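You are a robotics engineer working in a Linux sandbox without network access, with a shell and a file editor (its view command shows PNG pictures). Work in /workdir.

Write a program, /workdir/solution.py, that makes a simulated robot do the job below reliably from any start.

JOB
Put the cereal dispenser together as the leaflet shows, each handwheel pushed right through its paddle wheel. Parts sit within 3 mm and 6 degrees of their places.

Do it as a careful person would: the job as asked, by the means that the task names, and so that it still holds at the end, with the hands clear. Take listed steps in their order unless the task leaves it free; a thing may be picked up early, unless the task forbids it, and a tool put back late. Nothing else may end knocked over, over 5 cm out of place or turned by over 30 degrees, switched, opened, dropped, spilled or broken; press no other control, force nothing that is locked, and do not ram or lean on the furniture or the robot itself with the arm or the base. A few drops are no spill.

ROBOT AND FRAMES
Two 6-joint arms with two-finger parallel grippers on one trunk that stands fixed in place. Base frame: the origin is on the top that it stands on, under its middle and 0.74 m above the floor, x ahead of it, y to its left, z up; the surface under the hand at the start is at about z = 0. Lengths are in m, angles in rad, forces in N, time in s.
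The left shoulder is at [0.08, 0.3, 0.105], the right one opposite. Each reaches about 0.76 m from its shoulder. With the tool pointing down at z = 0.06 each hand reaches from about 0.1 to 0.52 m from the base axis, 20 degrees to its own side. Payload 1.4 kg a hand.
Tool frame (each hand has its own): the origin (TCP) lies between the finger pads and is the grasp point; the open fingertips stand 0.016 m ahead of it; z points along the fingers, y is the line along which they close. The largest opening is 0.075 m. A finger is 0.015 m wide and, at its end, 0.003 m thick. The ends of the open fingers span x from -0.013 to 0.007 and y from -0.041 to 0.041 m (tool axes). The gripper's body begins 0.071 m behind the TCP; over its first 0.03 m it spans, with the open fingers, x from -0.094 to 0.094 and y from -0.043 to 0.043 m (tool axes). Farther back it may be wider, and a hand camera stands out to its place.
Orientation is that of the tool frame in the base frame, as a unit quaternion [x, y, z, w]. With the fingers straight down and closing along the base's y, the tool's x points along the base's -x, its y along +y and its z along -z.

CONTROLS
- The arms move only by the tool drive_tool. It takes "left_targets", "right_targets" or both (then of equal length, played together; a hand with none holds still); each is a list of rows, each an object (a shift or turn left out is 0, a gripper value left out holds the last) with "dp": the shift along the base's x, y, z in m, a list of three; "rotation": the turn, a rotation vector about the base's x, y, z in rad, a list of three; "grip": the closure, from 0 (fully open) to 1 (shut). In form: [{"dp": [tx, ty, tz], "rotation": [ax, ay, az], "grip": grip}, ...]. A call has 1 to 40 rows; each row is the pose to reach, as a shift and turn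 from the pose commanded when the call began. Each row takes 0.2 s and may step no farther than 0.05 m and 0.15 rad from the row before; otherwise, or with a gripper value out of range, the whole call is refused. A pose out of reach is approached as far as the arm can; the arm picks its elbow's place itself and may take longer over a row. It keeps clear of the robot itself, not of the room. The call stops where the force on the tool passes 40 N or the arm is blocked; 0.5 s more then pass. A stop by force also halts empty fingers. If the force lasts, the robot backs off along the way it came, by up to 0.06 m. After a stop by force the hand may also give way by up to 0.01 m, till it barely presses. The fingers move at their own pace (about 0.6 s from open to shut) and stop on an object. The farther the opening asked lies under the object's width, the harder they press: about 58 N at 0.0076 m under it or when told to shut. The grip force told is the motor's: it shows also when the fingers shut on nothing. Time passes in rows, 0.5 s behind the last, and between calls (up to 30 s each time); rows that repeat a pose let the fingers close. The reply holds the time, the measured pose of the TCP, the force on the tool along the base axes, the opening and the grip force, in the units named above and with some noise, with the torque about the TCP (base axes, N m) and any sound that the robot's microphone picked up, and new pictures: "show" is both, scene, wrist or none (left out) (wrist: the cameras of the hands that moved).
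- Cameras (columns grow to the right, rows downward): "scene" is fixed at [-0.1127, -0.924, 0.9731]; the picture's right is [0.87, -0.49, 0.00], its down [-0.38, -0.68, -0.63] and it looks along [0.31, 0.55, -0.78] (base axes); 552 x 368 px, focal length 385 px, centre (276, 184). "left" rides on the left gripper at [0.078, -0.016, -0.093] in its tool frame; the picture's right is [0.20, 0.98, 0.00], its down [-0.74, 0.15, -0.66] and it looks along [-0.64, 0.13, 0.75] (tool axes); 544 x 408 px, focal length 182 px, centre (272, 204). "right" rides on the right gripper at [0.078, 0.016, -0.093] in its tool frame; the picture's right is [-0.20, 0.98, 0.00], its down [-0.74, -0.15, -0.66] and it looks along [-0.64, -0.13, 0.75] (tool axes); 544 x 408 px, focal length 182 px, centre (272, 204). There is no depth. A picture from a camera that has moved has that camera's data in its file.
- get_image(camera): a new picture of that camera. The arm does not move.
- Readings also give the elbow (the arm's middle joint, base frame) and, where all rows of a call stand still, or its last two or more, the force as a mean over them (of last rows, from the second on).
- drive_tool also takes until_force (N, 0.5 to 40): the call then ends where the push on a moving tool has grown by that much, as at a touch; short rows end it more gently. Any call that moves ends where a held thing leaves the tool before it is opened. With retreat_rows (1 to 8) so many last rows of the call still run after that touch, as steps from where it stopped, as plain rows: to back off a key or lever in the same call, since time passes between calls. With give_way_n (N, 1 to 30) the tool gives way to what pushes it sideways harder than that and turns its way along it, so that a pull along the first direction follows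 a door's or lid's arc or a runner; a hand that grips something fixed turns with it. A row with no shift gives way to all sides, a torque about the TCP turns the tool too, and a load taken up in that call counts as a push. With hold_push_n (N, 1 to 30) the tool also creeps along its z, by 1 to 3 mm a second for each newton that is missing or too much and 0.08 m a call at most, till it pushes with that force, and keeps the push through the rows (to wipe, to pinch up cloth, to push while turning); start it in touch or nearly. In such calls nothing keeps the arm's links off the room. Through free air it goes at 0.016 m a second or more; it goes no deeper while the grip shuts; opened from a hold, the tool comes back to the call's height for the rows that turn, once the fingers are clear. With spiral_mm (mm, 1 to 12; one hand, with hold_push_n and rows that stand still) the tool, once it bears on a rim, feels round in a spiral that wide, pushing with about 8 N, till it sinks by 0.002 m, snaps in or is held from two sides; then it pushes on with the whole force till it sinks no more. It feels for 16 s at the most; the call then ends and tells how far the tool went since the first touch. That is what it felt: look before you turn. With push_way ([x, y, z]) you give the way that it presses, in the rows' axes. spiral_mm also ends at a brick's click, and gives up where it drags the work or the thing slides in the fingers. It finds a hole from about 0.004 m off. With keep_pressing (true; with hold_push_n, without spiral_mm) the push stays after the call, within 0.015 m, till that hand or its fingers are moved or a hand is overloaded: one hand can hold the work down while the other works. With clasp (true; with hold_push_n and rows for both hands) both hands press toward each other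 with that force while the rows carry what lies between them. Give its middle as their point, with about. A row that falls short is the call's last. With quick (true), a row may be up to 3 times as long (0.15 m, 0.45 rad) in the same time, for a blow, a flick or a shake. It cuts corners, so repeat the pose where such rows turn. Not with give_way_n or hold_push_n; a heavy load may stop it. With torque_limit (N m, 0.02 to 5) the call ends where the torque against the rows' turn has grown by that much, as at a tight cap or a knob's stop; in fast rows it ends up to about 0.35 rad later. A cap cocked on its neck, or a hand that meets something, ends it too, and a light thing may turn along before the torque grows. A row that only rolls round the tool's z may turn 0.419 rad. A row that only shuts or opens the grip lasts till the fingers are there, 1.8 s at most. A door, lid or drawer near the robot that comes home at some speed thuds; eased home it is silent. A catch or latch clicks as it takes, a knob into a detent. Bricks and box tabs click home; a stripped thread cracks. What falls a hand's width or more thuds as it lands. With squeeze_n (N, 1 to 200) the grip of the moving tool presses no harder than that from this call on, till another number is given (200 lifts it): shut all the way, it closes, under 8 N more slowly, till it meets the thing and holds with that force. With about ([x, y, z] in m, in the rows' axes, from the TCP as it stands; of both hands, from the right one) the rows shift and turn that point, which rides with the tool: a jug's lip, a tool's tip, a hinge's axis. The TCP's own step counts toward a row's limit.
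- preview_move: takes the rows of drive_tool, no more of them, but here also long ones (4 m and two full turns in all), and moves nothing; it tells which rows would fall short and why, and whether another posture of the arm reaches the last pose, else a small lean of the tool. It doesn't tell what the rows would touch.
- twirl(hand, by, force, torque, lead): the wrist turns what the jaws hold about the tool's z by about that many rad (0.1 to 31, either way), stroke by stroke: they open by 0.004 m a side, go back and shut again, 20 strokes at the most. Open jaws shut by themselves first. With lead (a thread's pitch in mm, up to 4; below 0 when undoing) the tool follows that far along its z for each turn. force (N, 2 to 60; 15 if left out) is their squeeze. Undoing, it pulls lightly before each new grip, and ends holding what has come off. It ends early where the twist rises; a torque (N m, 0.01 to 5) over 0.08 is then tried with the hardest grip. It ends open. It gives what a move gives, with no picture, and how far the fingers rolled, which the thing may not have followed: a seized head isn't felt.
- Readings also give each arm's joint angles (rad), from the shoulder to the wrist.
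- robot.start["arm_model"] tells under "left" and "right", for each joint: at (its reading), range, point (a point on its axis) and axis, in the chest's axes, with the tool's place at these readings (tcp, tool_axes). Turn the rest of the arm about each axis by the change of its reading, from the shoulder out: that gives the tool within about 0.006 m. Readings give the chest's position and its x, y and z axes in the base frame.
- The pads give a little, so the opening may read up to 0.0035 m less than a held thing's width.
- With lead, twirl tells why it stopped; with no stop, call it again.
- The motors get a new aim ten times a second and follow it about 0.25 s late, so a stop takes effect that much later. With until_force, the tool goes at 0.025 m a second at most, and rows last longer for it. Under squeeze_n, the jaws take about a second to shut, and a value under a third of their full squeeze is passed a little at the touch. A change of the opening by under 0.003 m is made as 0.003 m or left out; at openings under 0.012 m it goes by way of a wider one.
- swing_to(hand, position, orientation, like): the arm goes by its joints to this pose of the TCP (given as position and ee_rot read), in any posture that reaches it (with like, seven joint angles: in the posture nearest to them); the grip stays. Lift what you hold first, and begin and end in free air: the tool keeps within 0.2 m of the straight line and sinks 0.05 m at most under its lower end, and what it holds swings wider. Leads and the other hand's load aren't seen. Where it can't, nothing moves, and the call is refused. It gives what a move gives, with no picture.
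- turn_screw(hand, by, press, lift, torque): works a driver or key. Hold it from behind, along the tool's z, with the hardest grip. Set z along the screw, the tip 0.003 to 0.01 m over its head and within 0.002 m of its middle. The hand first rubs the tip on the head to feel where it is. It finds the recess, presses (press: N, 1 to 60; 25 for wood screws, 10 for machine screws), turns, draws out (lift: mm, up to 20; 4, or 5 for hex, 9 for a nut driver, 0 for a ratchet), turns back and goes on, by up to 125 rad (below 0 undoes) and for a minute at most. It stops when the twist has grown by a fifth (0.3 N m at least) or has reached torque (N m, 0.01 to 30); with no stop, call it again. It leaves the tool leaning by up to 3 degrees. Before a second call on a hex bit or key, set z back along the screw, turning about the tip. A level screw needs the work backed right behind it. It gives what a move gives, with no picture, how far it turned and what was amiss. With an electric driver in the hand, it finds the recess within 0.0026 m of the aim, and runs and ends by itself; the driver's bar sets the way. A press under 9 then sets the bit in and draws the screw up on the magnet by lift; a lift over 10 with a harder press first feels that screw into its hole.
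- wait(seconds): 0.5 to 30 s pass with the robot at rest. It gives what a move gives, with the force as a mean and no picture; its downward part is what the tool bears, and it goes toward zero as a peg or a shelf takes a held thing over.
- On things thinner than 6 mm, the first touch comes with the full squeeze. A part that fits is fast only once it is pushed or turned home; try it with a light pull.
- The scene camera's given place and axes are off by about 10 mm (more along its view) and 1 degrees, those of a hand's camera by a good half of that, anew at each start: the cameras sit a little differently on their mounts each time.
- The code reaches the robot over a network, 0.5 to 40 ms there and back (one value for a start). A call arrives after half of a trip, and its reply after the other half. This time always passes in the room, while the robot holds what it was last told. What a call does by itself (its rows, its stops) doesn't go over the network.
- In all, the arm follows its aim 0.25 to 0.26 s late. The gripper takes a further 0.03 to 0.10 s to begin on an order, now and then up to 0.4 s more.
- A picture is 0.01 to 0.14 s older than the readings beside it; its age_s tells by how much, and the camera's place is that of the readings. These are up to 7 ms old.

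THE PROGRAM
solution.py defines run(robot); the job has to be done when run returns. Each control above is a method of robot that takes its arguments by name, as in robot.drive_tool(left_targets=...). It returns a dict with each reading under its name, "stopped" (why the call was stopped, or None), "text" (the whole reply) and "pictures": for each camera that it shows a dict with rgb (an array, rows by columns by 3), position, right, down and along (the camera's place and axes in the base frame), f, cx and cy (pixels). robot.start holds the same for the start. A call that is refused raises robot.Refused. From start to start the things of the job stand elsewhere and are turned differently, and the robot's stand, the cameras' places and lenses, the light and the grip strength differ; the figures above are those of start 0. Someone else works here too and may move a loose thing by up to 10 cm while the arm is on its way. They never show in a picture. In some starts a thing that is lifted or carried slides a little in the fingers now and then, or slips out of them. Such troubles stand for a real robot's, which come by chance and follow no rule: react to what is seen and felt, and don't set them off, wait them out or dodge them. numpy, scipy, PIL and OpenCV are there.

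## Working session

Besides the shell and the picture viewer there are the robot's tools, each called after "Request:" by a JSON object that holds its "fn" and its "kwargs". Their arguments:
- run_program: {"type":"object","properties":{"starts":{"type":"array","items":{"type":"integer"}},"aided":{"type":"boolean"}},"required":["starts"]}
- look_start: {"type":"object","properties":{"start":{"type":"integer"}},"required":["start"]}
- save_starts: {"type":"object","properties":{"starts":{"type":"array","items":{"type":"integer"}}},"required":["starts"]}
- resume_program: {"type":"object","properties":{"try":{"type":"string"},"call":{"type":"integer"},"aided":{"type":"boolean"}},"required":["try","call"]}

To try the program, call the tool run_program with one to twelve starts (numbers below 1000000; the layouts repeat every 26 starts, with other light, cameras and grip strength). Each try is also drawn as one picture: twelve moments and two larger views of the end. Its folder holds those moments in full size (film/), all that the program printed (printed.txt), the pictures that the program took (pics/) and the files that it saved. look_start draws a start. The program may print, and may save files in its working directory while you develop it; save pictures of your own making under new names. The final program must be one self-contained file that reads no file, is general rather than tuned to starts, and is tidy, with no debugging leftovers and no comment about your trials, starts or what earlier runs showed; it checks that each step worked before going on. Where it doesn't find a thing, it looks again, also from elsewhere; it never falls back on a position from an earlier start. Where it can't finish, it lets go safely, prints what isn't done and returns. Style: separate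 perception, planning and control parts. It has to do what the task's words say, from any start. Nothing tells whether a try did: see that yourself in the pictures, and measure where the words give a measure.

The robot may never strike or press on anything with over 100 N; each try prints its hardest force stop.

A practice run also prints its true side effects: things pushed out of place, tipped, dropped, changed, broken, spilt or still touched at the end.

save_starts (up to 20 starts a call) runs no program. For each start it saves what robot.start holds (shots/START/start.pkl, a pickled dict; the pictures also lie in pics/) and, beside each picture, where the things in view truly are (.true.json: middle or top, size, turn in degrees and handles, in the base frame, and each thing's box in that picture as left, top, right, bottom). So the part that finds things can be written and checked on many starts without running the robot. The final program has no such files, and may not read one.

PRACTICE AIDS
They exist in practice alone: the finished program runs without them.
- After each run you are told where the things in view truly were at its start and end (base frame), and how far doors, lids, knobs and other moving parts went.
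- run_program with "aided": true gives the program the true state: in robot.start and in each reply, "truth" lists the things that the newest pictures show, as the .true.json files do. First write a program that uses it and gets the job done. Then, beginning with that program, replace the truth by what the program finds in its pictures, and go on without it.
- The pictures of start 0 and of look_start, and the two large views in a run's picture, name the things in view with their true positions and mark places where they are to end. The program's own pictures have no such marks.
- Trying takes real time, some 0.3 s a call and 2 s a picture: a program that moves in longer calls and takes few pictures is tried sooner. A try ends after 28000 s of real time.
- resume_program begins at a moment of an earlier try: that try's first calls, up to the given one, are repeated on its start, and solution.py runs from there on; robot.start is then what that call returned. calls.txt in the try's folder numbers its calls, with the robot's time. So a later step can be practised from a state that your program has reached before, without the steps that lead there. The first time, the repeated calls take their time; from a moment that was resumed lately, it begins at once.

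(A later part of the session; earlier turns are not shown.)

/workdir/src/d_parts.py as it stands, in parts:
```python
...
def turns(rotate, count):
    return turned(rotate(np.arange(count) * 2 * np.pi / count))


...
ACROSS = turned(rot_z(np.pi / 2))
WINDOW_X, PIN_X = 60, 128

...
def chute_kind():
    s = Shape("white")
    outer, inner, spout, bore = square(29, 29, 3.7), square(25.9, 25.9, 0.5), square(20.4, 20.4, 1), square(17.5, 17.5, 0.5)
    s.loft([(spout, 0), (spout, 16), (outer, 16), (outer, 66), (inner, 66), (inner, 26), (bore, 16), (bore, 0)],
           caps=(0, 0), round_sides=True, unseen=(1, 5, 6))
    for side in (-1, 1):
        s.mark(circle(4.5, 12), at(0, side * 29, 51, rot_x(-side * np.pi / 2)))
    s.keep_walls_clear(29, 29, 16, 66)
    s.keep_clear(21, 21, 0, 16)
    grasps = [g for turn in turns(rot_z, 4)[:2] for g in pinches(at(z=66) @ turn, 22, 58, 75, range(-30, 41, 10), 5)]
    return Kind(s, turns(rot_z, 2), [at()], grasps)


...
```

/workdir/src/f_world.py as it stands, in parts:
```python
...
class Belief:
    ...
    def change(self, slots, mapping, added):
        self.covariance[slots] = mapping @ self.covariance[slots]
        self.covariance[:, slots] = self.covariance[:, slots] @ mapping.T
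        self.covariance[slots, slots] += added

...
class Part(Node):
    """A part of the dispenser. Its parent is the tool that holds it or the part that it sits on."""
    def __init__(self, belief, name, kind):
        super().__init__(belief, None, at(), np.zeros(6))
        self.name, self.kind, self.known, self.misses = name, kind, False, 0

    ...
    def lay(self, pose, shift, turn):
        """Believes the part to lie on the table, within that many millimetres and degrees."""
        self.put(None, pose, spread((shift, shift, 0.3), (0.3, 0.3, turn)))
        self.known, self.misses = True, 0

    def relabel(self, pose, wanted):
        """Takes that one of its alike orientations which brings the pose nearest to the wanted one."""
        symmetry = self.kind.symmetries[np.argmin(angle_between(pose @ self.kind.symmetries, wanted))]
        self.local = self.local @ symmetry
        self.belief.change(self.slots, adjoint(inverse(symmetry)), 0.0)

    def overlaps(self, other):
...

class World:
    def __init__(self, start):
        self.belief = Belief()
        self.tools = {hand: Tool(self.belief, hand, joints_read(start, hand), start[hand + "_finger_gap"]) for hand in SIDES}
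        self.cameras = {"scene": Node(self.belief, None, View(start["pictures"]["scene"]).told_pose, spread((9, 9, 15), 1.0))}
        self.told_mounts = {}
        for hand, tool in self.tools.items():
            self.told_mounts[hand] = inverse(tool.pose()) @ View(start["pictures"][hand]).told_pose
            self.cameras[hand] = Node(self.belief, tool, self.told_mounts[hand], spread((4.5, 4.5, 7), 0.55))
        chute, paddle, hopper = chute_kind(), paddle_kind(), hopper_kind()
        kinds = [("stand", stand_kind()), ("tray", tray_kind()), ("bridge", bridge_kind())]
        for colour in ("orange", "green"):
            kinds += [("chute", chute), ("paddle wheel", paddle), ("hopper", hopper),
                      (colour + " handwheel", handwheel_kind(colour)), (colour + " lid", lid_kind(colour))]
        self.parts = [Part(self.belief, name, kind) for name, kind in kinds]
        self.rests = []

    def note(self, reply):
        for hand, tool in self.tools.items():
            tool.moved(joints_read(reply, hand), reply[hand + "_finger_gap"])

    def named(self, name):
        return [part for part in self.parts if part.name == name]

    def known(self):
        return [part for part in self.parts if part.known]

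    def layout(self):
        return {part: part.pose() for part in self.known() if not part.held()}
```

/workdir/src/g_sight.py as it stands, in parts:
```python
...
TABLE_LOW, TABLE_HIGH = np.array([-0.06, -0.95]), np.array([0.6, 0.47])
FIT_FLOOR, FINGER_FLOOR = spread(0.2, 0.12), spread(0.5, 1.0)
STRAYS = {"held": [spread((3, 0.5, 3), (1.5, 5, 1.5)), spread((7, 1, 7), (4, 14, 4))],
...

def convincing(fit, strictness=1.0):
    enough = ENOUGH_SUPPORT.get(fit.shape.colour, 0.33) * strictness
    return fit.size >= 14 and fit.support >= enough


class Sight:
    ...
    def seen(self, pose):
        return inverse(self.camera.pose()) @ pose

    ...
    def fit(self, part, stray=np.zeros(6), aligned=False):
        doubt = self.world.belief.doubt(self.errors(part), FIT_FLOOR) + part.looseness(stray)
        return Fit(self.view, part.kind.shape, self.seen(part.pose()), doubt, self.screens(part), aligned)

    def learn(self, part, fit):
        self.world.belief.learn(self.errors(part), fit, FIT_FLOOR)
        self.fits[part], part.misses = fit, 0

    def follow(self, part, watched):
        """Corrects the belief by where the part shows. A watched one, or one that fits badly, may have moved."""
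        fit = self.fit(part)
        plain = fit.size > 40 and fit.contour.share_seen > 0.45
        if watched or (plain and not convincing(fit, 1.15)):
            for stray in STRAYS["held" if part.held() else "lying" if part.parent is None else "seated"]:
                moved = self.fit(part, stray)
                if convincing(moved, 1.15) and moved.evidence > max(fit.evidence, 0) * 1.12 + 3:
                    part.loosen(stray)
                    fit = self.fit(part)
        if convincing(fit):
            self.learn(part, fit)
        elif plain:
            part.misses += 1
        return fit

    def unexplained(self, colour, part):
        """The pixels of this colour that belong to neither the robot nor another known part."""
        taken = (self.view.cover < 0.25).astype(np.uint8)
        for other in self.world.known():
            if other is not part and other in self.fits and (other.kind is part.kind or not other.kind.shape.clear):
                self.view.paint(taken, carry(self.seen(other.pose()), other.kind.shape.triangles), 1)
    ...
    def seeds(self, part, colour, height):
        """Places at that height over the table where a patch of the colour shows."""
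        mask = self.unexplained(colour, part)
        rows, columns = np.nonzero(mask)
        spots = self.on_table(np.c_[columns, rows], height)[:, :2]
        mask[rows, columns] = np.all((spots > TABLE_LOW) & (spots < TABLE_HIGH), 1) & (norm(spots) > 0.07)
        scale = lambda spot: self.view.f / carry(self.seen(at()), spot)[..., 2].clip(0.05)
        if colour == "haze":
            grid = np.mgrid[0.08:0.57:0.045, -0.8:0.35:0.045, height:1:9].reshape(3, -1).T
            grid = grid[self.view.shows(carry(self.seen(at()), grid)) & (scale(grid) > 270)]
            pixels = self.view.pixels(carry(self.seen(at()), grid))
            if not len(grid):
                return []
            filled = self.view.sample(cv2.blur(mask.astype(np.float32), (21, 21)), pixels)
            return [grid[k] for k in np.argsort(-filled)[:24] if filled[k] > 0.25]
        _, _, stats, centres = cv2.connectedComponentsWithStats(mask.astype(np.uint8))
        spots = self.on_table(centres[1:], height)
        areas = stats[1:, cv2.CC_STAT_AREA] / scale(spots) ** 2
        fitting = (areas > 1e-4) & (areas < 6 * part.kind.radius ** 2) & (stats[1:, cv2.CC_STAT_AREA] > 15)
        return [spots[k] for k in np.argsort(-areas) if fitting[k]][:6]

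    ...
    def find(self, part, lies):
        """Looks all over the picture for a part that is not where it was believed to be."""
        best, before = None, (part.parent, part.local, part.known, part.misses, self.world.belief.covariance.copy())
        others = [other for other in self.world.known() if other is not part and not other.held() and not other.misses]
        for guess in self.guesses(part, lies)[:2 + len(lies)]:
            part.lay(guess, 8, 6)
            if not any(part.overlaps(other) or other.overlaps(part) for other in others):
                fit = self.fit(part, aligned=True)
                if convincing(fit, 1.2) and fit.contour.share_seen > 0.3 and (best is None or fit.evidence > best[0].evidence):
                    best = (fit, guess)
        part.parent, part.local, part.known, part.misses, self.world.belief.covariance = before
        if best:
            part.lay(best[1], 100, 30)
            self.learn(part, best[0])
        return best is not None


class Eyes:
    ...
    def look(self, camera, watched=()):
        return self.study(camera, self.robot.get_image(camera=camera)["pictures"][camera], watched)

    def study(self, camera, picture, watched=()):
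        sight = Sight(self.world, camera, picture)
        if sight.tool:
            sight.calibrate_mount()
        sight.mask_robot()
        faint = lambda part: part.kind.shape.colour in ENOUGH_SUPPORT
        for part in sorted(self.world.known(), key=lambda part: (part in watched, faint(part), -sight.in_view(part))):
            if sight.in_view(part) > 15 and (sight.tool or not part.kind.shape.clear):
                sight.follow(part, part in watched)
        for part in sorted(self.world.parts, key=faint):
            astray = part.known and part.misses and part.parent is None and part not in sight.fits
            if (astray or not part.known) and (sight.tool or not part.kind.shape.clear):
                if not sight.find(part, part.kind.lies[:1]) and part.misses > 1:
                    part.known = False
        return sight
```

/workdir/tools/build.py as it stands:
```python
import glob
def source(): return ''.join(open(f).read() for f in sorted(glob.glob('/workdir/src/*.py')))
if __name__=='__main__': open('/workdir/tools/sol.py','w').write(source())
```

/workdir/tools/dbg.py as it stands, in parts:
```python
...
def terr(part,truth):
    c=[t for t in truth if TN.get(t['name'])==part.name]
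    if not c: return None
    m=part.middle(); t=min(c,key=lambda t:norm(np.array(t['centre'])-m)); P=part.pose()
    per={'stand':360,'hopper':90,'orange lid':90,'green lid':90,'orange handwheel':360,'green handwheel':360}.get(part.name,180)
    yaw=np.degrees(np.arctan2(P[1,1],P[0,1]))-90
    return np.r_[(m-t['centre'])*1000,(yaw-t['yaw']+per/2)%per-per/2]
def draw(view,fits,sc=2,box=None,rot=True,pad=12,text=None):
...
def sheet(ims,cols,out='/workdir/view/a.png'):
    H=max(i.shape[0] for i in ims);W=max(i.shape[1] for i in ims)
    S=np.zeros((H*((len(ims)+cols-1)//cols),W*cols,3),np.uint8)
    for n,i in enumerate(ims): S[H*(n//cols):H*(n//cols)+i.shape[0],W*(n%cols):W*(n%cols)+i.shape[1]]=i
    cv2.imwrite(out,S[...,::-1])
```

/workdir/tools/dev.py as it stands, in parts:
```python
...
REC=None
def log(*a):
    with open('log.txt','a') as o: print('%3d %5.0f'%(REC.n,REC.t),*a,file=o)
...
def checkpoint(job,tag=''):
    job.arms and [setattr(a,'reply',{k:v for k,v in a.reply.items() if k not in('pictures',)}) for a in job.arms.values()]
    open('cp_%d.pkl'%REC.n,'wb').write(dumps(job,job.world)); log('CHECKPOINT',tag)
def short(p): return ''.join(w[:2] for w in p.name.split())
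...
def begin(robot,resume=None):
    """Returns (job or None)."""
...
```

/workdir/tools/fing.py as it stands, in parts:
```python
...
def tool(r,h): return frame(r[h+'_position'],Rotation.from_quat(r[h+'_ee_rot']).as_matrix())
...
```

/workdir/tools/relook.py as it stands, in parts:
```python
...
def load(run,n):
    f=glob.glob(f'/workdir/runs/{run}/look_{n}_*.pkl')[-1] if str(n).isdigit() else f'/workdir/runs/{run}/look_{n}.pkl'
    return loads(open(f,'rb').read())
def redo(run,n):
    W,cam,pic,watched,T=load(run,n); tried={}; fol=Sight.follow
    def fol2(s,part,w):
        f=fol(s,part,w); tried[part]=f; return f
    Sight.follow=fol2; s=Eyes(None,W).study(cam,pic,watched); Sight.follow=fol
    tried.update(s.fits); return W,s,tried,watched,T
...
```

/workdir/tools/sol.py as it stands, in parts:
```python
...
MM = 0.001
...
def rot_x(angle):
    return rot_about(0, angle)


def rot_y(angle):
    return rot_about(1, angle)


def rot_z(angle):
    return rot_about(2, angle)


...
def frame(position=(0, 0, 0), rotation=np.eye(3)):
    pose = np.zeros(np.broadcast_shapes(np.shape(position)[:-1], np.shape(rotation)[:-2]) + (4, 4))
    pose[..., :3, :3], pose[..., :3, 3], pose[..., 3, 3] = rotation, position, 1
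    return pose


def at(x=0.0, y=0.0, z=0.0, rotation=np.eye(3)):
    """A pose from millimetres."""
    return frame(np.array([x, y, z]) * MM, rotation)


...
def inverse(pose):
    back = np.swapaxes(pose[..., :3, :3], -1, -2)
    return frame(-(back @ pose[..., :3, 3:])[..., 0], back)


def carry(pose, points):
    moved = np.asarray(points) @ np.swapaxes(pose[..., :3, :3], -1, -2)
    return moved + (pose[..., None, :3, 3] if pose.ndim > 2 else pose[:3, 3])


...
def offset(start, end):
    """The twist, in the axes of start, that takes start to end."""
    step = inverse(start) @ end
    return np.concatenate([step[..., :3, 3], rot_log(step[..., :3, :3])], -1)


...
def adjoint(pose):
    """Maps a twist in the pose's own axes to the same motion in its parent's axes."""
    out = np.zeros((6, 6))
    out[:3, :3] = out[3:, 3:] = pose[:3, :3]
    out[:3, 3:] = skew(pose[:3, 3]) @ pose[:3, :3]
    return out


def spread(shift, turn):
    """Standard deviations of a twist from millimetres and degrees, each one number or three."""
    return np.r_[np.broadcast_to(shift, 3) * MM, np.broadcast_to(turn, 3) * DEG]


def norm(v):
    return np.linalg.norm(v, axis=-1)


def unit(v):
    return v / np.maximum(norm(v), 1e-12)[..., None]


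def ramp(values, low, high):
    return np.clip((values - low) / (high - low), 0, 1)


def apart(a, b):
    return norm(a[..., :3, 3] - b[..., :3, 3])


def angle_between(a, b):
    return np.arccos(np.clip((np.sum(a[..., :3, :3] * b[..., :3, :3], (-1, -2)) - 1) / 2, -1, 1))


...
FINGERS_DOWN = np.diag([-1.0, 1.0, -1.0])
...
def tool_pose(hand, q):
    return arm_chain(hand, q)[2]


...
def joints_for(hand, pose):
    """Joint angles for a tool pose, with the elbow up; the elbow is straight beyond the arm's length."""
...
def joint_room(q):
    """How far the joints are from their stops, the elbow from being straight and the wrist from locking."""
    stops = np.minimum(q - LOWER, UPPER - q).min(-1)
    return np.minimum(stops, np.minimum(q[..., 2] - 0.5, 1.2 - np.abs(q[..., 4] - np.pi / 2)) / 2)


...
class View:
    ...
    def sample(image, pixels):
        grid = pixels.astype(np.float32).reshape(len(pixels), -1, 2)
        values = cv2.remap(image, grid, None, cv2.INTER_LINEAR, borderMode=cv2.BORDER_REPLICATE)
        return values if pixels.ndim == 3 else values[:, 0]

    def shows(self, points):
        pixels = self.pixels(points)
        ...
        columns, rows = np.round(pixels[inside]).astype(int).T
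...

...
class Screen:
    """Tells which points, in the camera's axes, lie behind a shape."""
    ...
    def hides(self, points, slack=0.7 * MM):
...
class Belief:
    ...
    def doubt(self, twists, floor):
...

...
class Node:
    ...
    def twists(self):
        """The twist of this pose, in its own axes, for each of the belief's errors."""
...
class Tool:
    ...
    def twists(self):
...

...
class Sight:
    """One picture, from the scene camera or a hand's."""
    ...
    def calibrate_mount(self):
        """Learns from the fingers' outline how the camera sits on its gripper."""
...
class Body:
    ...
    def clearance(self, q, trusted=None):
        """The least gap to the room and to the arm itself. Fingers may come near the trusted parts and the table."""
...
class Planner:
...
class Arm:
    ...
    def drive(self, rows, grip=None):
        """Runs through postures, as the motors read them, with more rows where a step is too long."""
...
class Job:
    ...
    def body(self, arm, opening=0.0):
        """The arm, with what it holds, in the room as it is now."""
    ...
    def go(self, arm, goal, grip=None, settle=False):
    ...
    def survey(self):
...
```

```bash
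cd /workdir && export OMP_NUM_THREADS=1 OPENBLAS_NUM_THREADS=1 && python3 - <<'E'
import re
def sub(f,a,b,c=1):
    s=open(f).read(); assert a in s,(f,a); open(f,'w').write(s.replace(a,b,c))
sub('src/f_world.py','''self.name, self.kind, self.known, self.misses = name, kind, False, 0''','''self.name, self.kind, self.known = name, kind, False
        self.misses = self.sightings = self.credit = self.holes_seen = 0''')
sub('src/f_world.py','''        symmetry = self.kind.symmetries[np.argmin(angle_between(pose @ self.kind.symmetries, wanted))]
        self.local = self.local @ symmetry
        self.belief.change(self.slots, adjoint(inverse(symmetry)), 0.0)
''','''        self.turn_axes(self.kind.symmetries[np.argmin(angle_between(pose @ self.kind.symmetries, wanted))])

    def turn_axes(self, turn):
        self.local = self.local @ turn
        self.belief.change(self.slots, adjoint(inverse(turn)), 0.0)
''')
sub('src/f_world.py','''        self.parts = [Part(self.belief, name, kind) for name, kind in kinds]
''','''        self.parts = [Part(self.belief, name, kind) for name, kind in kinds + SPARE_HOPPERS * [("hopper", hopper)]]
''')
sub('src/f_world.py','''class World:
''','''SPARE_HOPPERS = 2


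class World:
    """Everything that is believed. At first it has room for more hoppers than there are, as they are easily mistaken."""

''')
sub('src/f_world.py','''    def layout(self):''','''    def best_hoppers(self):
        return sorted(self.named("hopper"), key=lambda part: -part.credit * part.known)[:2]

    def drop_spares(self):
        self.parts = [part for part in self.parts if part.name != "hopper" or part in self.best_hoppers()]

    def missing(self):
        """The parts whose places are not known for sure."""
        parts = [part for part in self.parts if part.name != "hopper"] + self.best_hoppers()
        return [part for part in parts if not part.known or part.sightings < 1 + part.kind.shape.clear]

    def layout(self):''')
sub('src/g_sight.py','''        self.fits[part], part.misses = fit, 0
''','''        self.fits[part], part.misses = fit, 0
        part.sightings += 1
        part.credit += fit.evidence
        if part.name == "chute" and part.parent is None:
            self.check_holes(part)

    def check_holes(self, chute):
        """A chute looks alike from all four sides but for the holes in two of its walls."""
        pose = self.seen(chute.pose())
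        screens = [Screen(chute.kind.shape, pose)] + self.screens(chute)
        for k, turn in enumerate(turns(rot_z, 4)):
            for face in (25.8, 29.1):
                spots = carry(pose @ turn, np.array([(x, face, HOLE_Z) for x in (0, -10, 10)]) * MM)
                pixels = self.view.pixels(np.r_[spots, carry(pose @ turn, np.array([(0, face, HOLE_Z + 10)]) * MM)])
                area = abs(np.linalg.det(pixels[2:] - pixels[0]))
                if area > 25 and self.view.shows(spots).all() and not any(screen.hides(spots).any() for screen in screens):
                    shades = self.view.sample(self.view.logs, pixels[:3])
                    contrast = min(norm(shades[0] - shades[1]), norm(shades[0] - shades[2]))
                    chute.holes_seen += (-1) ** k * (ramp(contrast, 0.04, 0.2) - 0.4) * min(area / 100, 2)
        if chute.holes_seen < 0:
            chute.turn_axes(ACROSS)
            chute.holes_seen *= -1
''')
sub('src/g_sight.py','''            part.misses += 1
''','''            part.misses += 1
            part.credit -= 0.2 * fit.size
''')
sub('src/g_sight.py','''        mask[rows, columns] = np.all((spots > TABLE_LOW) & (spots < TABLE_HIGH), 1) & (norm(spots) > 0.07)
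''','''        mask[rows, columns] = open_table(spots)
''')
sub('src/g_sight.py','''            grid = grid[self.view.shows(carry(self.seen(at()), grid)) & (scale(grid) > 270)]''','''            grid = grid[self.view.shows(carry(self.seen(at()), grid)) & (scale(grid) > 270) & open_table(grid[:, :2])]''')
sub('src/g_sight.py','''def convincing(''','''def open_table(spots):
    """Whether places on the table are clear of the robot's trunk and of where the leaflet stands."""
    behind = (spots[..., 0] > LEAFLET_X) & (spots[..., 1] > LEAFLET_Y)
    return np.all((spots > TABLE_LOW) & (spots < TABLE_HIGH), -1) & (norm(spots) > 0.07) & ~behind


def convincing(''')
sub('src/g_sight.py','''FIT_FLOOR, FINGER''','''LEAFLET_X, LEAFLET_Y = 0.47, -0.25
FIT_FLOOR, FINGER''')
sub('src/g_sight.py','''                if convincing(fit, 1.2) and fit.contour.share_seen > 0.3 and (best is None or fit.evidence > best[0].evidence):
                    best = (fit, guess)
''','''                likely = convincing(fit, 1.2) and fit.contour.share_seen > 0.3
                if likely and open_table((self.camera.pose() @ fit.pose)[:2, 3]) and (best is None or fit.evidence > best[0].evidence):
                    best = (fit, guess)
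''')
sub('src/g_sight.py','''            part.lay(best[1], 100, 30)
''','''            part.lay(best[1], 100, 30)
            part.sightings = part.credit = part.holes_seen = 0
''')
sub('src/g_sight.py','''        for part in sorted(self.world.parts, key=faint):
            astray = part.known and part.misses and part.parent is None and part not in sight.fits
            if (astray or not part.known) and (sight.tool or not part.kind.shape.clear):
                if not sight.find(part, part.kind.lies[:1]) and part.misses > 1:
                    part.known = False
''','''        absent = set()
        for part in sorted(self.world.parts, key=lambda part: (faint(part), not part.known)):
            astray = part.known and part.misses and part.parent is None and part not in sight.fits
            if (astray or not part.known) and (sight.tool or not part.kind.shape.clear):
                if part.kind in absent or not sight.find(part, part.kind.lies[:1]):
                    absent.add(part.kind)
                    part.known &= part.misses < 2
''')
sub('src/d_parts.py','WINDOW_X, PIN_X = 60, 128','WINDOW_X, PIN_X, HOLE_Z = 60, 128, 51')
sub('src/d_parts.py','at(0, side * 29, 51,','at(0, side * 29, HOLE_Z,')
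E
python3 tools/build.py
cat > solution.py <<'E'
exec(open('/workdir/tools/dev.py').read())
def closeup(job,arm,target,dist,way,rng):
    cam=job.world.cameras[arm.hand].local; body=job.body(arm); n=6000
    d=unit(np.array(way)+0.25*rng.normal(size=(n,3))); r=dist*rng.uniform(1,1.6,(n,1))
    R=rot_z(rng.uniform(-np.pi,np.pi,n))@rot_y(rng.uniform(-1.2,1.2,n))@rot_x(rng.uniform(-.6,.6,n))@FINGERS_DOWN
    C=frame(target+d*r,R@cam[:3,:3]); T=C@inverse(cam); p=np.einsum('nij,ni->nj',C[:,:3,:3],-d*r)
    q=joints_for(arm.hand,T); ok=(p[:,2]>0)&(np.abs(p[:,0]/p[:,2])<.7)&(p[:,1]/p[:,2]<-.3)&(p[:,1]/p[:,2]>-.8)&(joint_room(q)>.12)&(apart(tool_pose(arm.hand,q),T)<.001)
    q,r=q[ok],r[ok,0]; c=body.clearance(q); q,r=q[c>.016],r[c>.016]
    for k in np.argsort(r+.01*norm(q-arm.tool.q))[:4]:
        try: job.go(arm,q[k],settle=False); arm.drive(np.array([arm.aim]*2)); job.eyes.look(arm.hand); log('closeup',r[k]); return
        except Trouble as t: log(t)
def run(robot):
    begin(robot); job=Job(REC); job.survey(); W=job.world
    log('known',[(short(p),p.sightings,int(p.credit),round(p.holes_seen,1)) for p in W.known()],'missing',[short(p) for p in W.missing()])
    W.drop_spares()
    for p in W.known(): log(p.name,terr(p,REC.start['truth']+REC.T))
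    job.planner=Planner(W); checkpoint(job)
    st=W.named('stand')[0]; rng=np.random.default_rng(0)
    for pt,d,way in (((90,-45,16),.07,(0,-.5,1)),((90,-45,16),.07,(-.7,-.7,.6)),((100,35,16),.08,(-.5,-.3,1)),((0,-45,16),.08,(0,-1,.5)),((-90,-45,16),.07,(0,-.5,1)),((-90,-45,16),.07,(.7,-.7,.6)),((-100,35,16),.08,(.5,-.3,1)),((-128,0,115),.05,(.3,-.7,.5)),((128,0,115),.05,(-.3,-.7,.5)),((0,0,16),.16,(0,-.2,1))):
        P=st.pose(); closeup(job,job.arms['right'],carry(P,np.array(pt)*MM),d,P[:3,:3]@unit(np.array(way,float)),rng)
    checkpoint(job)
E
```

```text
(no output)
```

Request:
{"fn": "run_program", "kwargs": {"starts": [1], "aided": true}}

```text
start 1: the program ran to its end; ended at 72 s after 47 calls; force stops 0; side effects: none; picture: runs/014_start1/film.png
truly, at the start (base frame, m): dispenser stand middle [0.255, -0.199, 0.065], turned -81.0 degrees; crumb tray middle [0.265, -0.661, 0.01], turned -3.0 degrees; dispenser bridge middle [0.281, 0.29, 0.006], turned -19.0 degrees; dispenser chute middle [0.133, 0.01, 0.033], turned -100.0 degrees; paddle wheel middle [0.296, 0.053, 0.019], turned -99.0 degrees; orange handwheel middle [0.217, 0.162, 0.017], turned -90.0 degrees; cereal hopper middle [0.394, 0.025, 0.065], turned -87.0 degrees; orange hopper lid middle [0.33, 0.142, 0.016], turned -90.0 degrees; dispenser chute middle [0.166, -0.41, 0.033], turned -77.0 degrees; paddle wheel middle [0.135, -0.484, 0.019], turned -95.0 degrees; green handwheel middle [0.217, -0.562, 0.017], turned -90.0 degrees; cereal hopper middle [0.431, -0.319, 0.065], turned -114.0 degrees; green hopper lid middle [0.403, -0.465, 0.016], turned -101.0 degrees; dispenser leaflet middle [0.584, 0.126, 0.133], turned -93.0 degrees
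truly, at the end (base frame, m): dispenser stand middle [0.255, -0.199, 0.065], turned -81.0 degrees; crumb tray middle [0.265, -0.661, 0.01], turned -3.0 degrees; dispenser bridge middle [0.281, 0.29, 0.006], turned -19.0 degrees; dispenser chute middle [0.133, 0.01, 0.033], turned -100.0 degrees; paddle wheel middle [0.296, 0.053, 0.019], turned -99.0 degrees; orange handwheel middle [0.217, 0.162, 0.017], turned -90.0 degrees; cereal hopper middle [0.394, 0.025, 0.065], turned -87.0 degrees; orange hopper lid middle [0.33, 0.142, 0.016], turned -90.0 degrees; dispenser chute middle [0.166, -0.41, 0.033], turned -77.0 degrees; paddle wheel middle [0.135, -0.484, 0.019], turned -95.0 degrees; green handwheel middle [0.217, -0.562, 0.017], turned -90.0 degrees; cereal hopper middle [0.431, -0.319, 0.065], turned -114.0 degrees; green hopper lid middle [0.403, -0.465, 0.016], turned -101.0 degrees; dispenser leaflet middle [0.584, 0.126, 0.133], turned -93.0 degrees
```

```bash
cd /workdir && export OMP_NUM_THREADS=1 OPENBLAS_NUM_THREADS=1 && cat runs/014_start1/log.txt | cut -c1-220; L=$(ls runs/014_start1/look_*right.pkl | sed 's/.*look_//;s/_.*//' | sort -n | awk '$1>18' | head -9 | paste -sd,); RAW=1 COLS=3 python3 tools/relook.py 014 $L 1 > /dev/null
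```

```text
  0     0  look scene 0.8s  +st 0.48/177 +tr 0.76/70 +ch 0.58/49 +pawh 0.47/55 +orli 0.64/50 +pawh 0.42/44 +grha 0.71/14
  0     0  look left 0.4s 
  0     0  look right 0.7s  +ho 0.54/270 +ch 0.61/278
  4     8  look left 0.9s  +br 0.67/348 +orha 0.66/61 +ho 0.54/142
  6    12  look left 0.2s 
  9    19  look right 0.3s 
 11    22  look right 0.3s  +grli 0.60/145
 13    24  look right 0.3s 
 15    27  look right 0.2s 
 17    28  look scene 0.1s 
 17    28 known [('st', 8, 743, 0), ('tr', 5, 233, 0), ('br', 5, 534, 0), ('ch', 5, 194, np.float64(1.1)), ('pawh', 5, 231, 0), ('ho', 6, 321, 0), ('orha', 4, 92, 0), ('orli', 6, 299, 0), ('ch', 6, 417, np.float64(2.5)),
 17    28 stand [16.83  7.39 -0.13  1.8 ]
 17    28 tray [32.51  5.73 -1.01  1.29]
 17    28 bridge [ 0.48  9.3  -0.16  1.65]
 17    28 chute [9.96 3.57 0.09 1.92]
 17    28 paddle wheel [26.73  3.09 -0.13  1.37]
 17    28 hopper [22.17 12.67 -0.07  2.28]
 17    28 orange handwheel [5.18 7.05 0.3  1.88]
 17    28 orange lid [ 6.35 10.71 -0.21  1.89]
 17    28 chute [24.01  4.18  0.57  2.03]
 17    28 paddle wheel [ 8.28  7.23 -0.35  1.46]
 17    28 hopper [10.67 12.14 -0.19  1.42]
 17    28 green handwheel [29.76  1.36  0.14  1.47]
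 17    28 green lid [25.73 11.75 -0.56  1.63]
 17    28 CHECKPOINT 
 20    35  look right 0.1s 
 20    35 closeup 0.0926775963440858
 23    40  look right 0.2s 
 23    40 closeup 0.10090746583793463
 26    44  look right 0.1s 
 26    44 closeup 0.10180106618460874
 29    47  look right 0.1s 
 29    47 closeup 0.08127327404513517
 32    50  look right 0.2s  !orli 0.23/172
 32    50 closeup 0.10379513958511682
 35    54  look right 0.3s  !orli 0.19/124
 35    54 closeup 0.08116545579457568
 38    58  look right 0.1s 
 38    58 closeup 0.08251171229955656
 41    61  look right 0.1s 
 41    61 closeup 0.05029142195649914
 44    66  look right 0.1s 
 44    66 closeup 0.05012409428384125
 47    72  look right 0.2s 
 47    72 closeup 0.16239384017140826
 47    72 CHECKPOINT 
```

View /workdir/view/a.png

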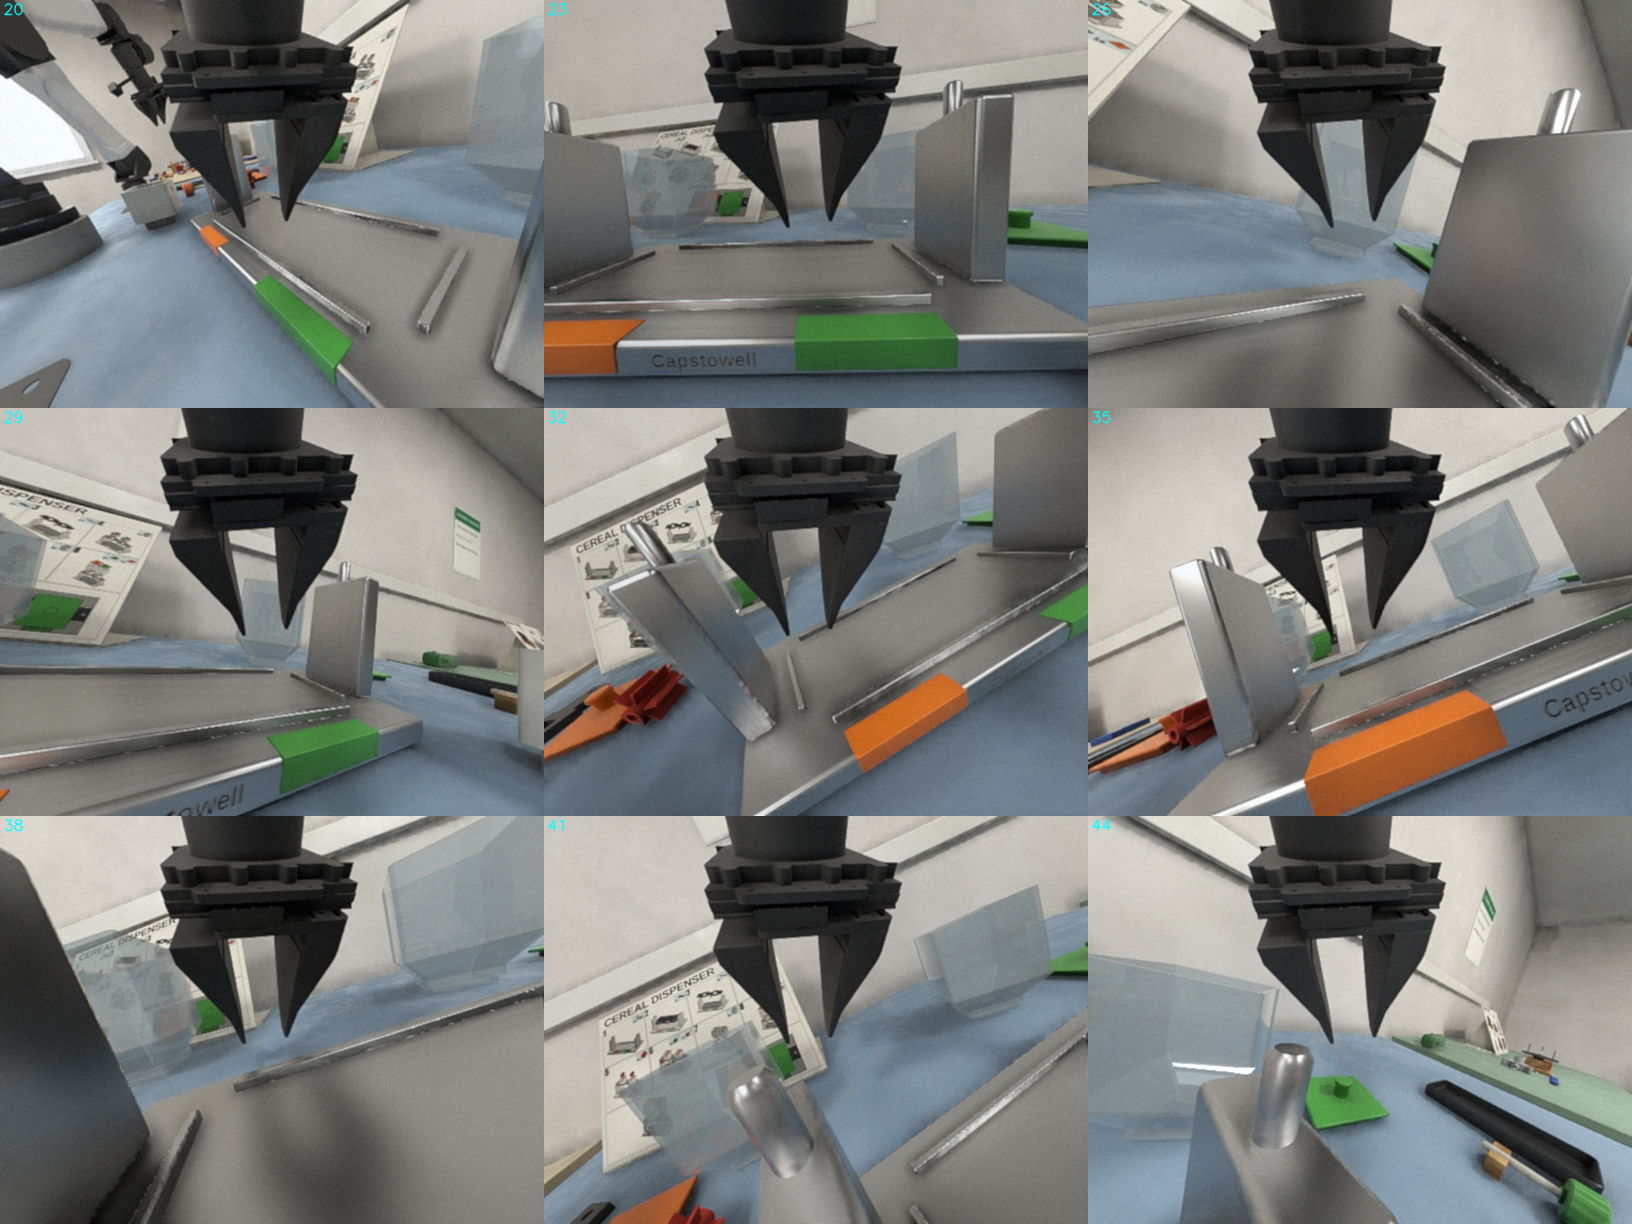

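```bash
cd /workdir && export OMP_NUM_THREADS=1 OPENBLAS_NUM_THREADS=1 && cat > /tmp/e.py <<'E'
exec(open('/workdir/tools/relook.py').read().split("if __name__")[0])
run=sys.argv[1]
fs=sorted(glob.glob(f'/workdir/runs/{run}/look_*.pkl'),key=lambda f:(int(f.split('look_')[1].split('_')[0]),os.path.getmtime(f)))
T0=None
for f in fs:
    n=f.split('look_')[1][:-4]; W,s,tried,watched,T=redo(run,n); T0=T0 or T
    st=W.named('stand')[0]; t=s.tool
    sd=np.sqrt(np.diag(W.belief.doubt(st.twists(),np.zeros(6))))
    print(n,terr(st,T0),(sd/spread(1,1))[[0,1,5]],'' if t is None else (t.errors/DEG).round(1),'' if t is None else (offset(W.told_mounts[t.hand],s.camera.local)/spread(1,1)).round(1))
E
python3 /tmp/e.py 014_start1
```

```text
0_scene [-17.37  23.35   0.01   1.45] [20.2  19.17  1.  ]  
0_left [0.99 6.58 0.   0.69] [8.36 7.4  0.71] [ 0.1  0.8  0.4 -1.4  3.  -1.6  0.   0.   0.  -0.1  0.1 -0. ] [ 0.8 -2.3  4.8 -0.1  0.1  0.2]
0_right [12.65  6.16 -0.05  0.6 ] [4.78 4.49 0.52] [-0.4 -1.5  0.8 -3.9 -1.9 -0.7 -0.  -0.1  0.  -0.1 -0.1 -0. ] [-4.1 -3.  -7.2 -0.7 -0.2 -0.4]
4_left [9.25 9.49 0.07 1.11] [2.58 2.81 0.35] [ 0.2 -0.6  0.5  0.6  4.1 -0.9 -0.   0.1  0.2  0.2  0.4 -0.1] [-3.   0.6 18.3 -0.2 -0.   0.4]
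6_left [9.11 8.47 0.16 1.03] [1.87 2.62 0.32] [ 0.3 -0.6  0.5  0.5  4.1 -0.9  0.  -0.1  0.1 -0.  -0.  -0.1] [-2.5  0.5 18.4 -0.3 -0.3  0.3]
9_right [16.85  7.62 -0.19  1.84] [1.07 0.94 0.17] [ 1.3 -0.2 -0.6 -3.7 -2.1  0.2  0.1  0.1 -0.1 -0.1  0.1  0. ] [-3.8 -3.2 -7.5 -0.8 -0.4 -0.8]
11_right [16.89  8.41 -0.2   1.89] [0.88 0.85 0.15] [ 1.2  0.  -0.7 -3.8 -2.3  0.2  0.   0.2 -0.3 -0.2 -0.1  0. ] [-3.9 -3.1 -7.5 -0.8 -0.4 -0.9]
13_right [16.56  8.14 -0.17  1.83] [0.79 0.67 0.14] [ 1.2  0.  -0.8 -3.7 -2.1  0.3  0.  -0.1 -0.1 -0.2  0.2  0. ] [-4.  -3.5 -7.5 -1.  -0.3 -0.9]
15_right [16.85  7.66 -0.14  1.85] [0.73 0.61 0.14] [ 1.2 -0.  -0.8 -3.7 -2.   0.2 -0.1 -0.1  0.1  0.   0.2 -0.1] [-4.2 -3.3 -7.5 -0.9 -0.3 -0.8]
17_scene [16.83  7.39 -0.13  1.8 ] [0.72 0.61 0.14]  
20_right [16.87  7.4  -0.18  1.78] [0.67 0.56 0.13] [ 1.  -0.2 -0.6 -3.9 -2.   0.1 -0.1 -0.1  0.2 -0.3  0.4  0.1] [-4.  -3.  -7.6 -0.7 -0.3 -0.9]
23_right [17.24  7.6  -0.11  1.8 ] [0.66 0.52 0.12] [ 1.2 -0.2 -0.5 -3.9 -1.9  0.2 -0.1 -0.4  0.3  0.   0.1  0.1] [-4.2 -3.1 -7.7 -0.8 -0.3 -0.7]
26_right [17.34  7.57 -0.15  1.83] [0.65 0.5  0.12] [ 1.4 -0.3 -0.5 -3.9 -1.8  0.3  0.3 -0.3  0.2  0.2 -0.1  0.3] [-4.3 -3.1 -7.8 -0.8 -0.3 -0.6]
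29_right [17.35  7.54 -0.05  1.83] [0.64 0.47 0.12] [ 1.3 -0.3 -0.5 -3.9 -1.9  0.2 -0.  -0.3 -0.   0.5 -0.1  0. ] [-4.2 -2.9 -7.8 -0.7 -0.3 -0.7]
32_right [17.41  7.39 -0.04  1.84] [0.62 0.47 0.12] [ 1.3 -0.3 -0.4 -3.9 -1.8  0.2  0.  -0.1  0.2  0.   0.3 -0.2] [-4.3 -2.9 -7.8 -0.7 -0.3 -0.6]
35_right [17.37  7.49 -0.    1.86] [0.6  0.43 0.11] [ 1.3 -0.4 -0.4 -4.  -1.8  0.2 -0.1 -0.1  0.3  0.   0.2  0.1] [-4.3 -2.9 -7.8 -0.7 -0.3 -0.6]
38_right [17.39  7.39 -0.05  1.86] [0.6  0.43 0.11] [ 1.2 -0.5 -0.3 -4.  -1.8  0.2 -0.1 -0.6  0.5  0.1 -0.1 -0.3] [-4.3 -2.8 -7.8 -0.7 -0.3 -0.6]
41_right [17.41  7.46 -0.11  1.85] [0.6  0.42 0.11] [ 1.2 -0.4 -0.3 -4.  -1.9  0.2 -0.1 -0.1  0.1  0.1 -0.1 -0.2] [-4.3 -2.8 -7.8 -0.7 -0.3 -0.7]
44_right [17.18  7.28 -0.01  1.77] [0.57 0.41 0.11] [ 1.2 -0.5 -0.3 -4.  -1.9  0.3  0.   0.1  0.  -0.1 -0.3  0.2] [-4.3 -2.8 -7.8 -0.7 -0.3 -0.7]
47_right [17.15  7.25 -0.01  1.77] [0.56 0.4  0.11] [ 1.2 -0.5 -0.3 -3.9 -1.9  0.3 -0.   0.  -0.2  0.  -0.1  0.1] [-4.3 -2.8 -7.9 -0.7 -0.2 -0.7]
```

```bash
cd /workdir && export OMP_NUM_THREADS=1 OPENBLAS_NUM_THREADS=1 && cat > /tmp/f.py <<'E'
exec(open('/workdir/tools/relook.py').read().split("if __name__")[0])
ims=[]
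for n in ('0_left','4_left','6_left'):
    W,cam,pic,watched,T=load('014_start1',n); s=Sight(W,cam,pic); f=s.calibrate_mount(); print(n,f.support,f.size,offset(W.told_mounts[cam],s.camera.local)/spread(1,1))
    ims.append(draw(s.view,[f],520,[60,130,480,408]))
sheet(ims,3)
for n in range(26):
    if n==4: continue
    st=pickle.load(open(f'/workdir/shots/{n}/start.pkl','rb')); W=World(st); o=''
    for cam in SIDES:
        s=Sight(W,cam,st['pictures'][cam]); f=s.calibrate_mount(); o+=' %.2f %s'%(f.support,(offset(W.told_mounts[cam],s.camera.local)/spread(1,1)).round(1)[:3])
    print(n,o)
E
python3 /tmp/f.py
```

```text
0_left 0.34470603923756543 230.19428482455095 [0. 0. 0. 0. 0. 0.]
4_left 0.688145100066891 250.62147862845956 [-2.71  0.8  18.33 -0.14 -0.13  0.21]
6_left 0.719168781244375 220.90842765509584 [-2.74  0.49 18.36 -0.29 -0.18  0.41]
0  0.75 [-3.1  2.7  3.1] 0.64 [-3.3  2.   3.2]
1  0.56 [-4.5 -1.7 -7.2] 0.34 [0. 0. 0.]
2  0.82 [-5.3 -0.1 -8.8] 0.63 [ 2.7 -0.2  7.2]
3  0.57 [ 6.4  6.7 -2.2] 0.75 [2.2 2.7 4.4]
5  0.38 [0. 0. 0.] 0.78 [1.9 6.  1.7]
6  0.81 [-5.8 -1.7 -1.2] 0.69 [ 5.9  4.6 -3.5]
7  0.76 [-2.6  1.2 -5.2] 0.74 [2.2 1.  3.7]
8  0.60 [-1.2 -0.3 15.1] 0.72 [-3.4 -0.8 11.8]
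9  0.77 [ 5.1 -5.   1.2] 0.69 [ 5.2 -3.1  6.6]
10  0.81 [ 2.   1.  -1.3] 0.68 [ 2.5 -2.7  3.6]
11  0.67 [-3.3  0.6 -3.9] 0.73 [-0.2  0.6 -2.4]
12  0.78 [-1.1 -3.6 -0. ] 0.74 [-1.7  3.1 -1.4]
13  0.85 [-0.5  2.9 -1.4] 0.68 [-4.5 -7.7 -7.1]
14  0.77 [8.6 1.6 3. ] 0.67 [3.  0.  2.8]
15  0.81 [10.5 -6.8  0.8] 0.72 [ 4.4 -0.7  2.6]
16  0.68 [ 1.5 -3.   0.5] 0.74 [-7.4 -1.5 -5.6]
17  0.79 [-0.3  0.   4. ] 0.62 [1.  1.1 5.3]
18  0.73 [-4.7 -0.3  2.1] 0.74 [-3.8  5.6  1.5]
19  0.53 [-0.8 -1.9 -4.1] 0.69 [7.1 6.9 4.4]
20  0.73 [-3.1 -3.2 -1.2] 0.69 [-0.7  3.1  0.4]
21  0.72 [ 1.4 -1.8 -7.7] 0.68 [-2.5  1.5 14.1]
22  0.78 [-1.7 -1.9  0.4] 0.78 [-0.7  9.1 -9.9]
23  0.80 [ -0.   -2.6 -10.1] 0.71 [-0.3  4.1 -2. ]
24  0.76 [-1.2 -2.1  5.9] 0.70 [-3.6 -1.5  9.9]
25  0.83 [ -7.3   6.7 -10. ] 0.71 [-0.9 -3.2 -7.2]
```

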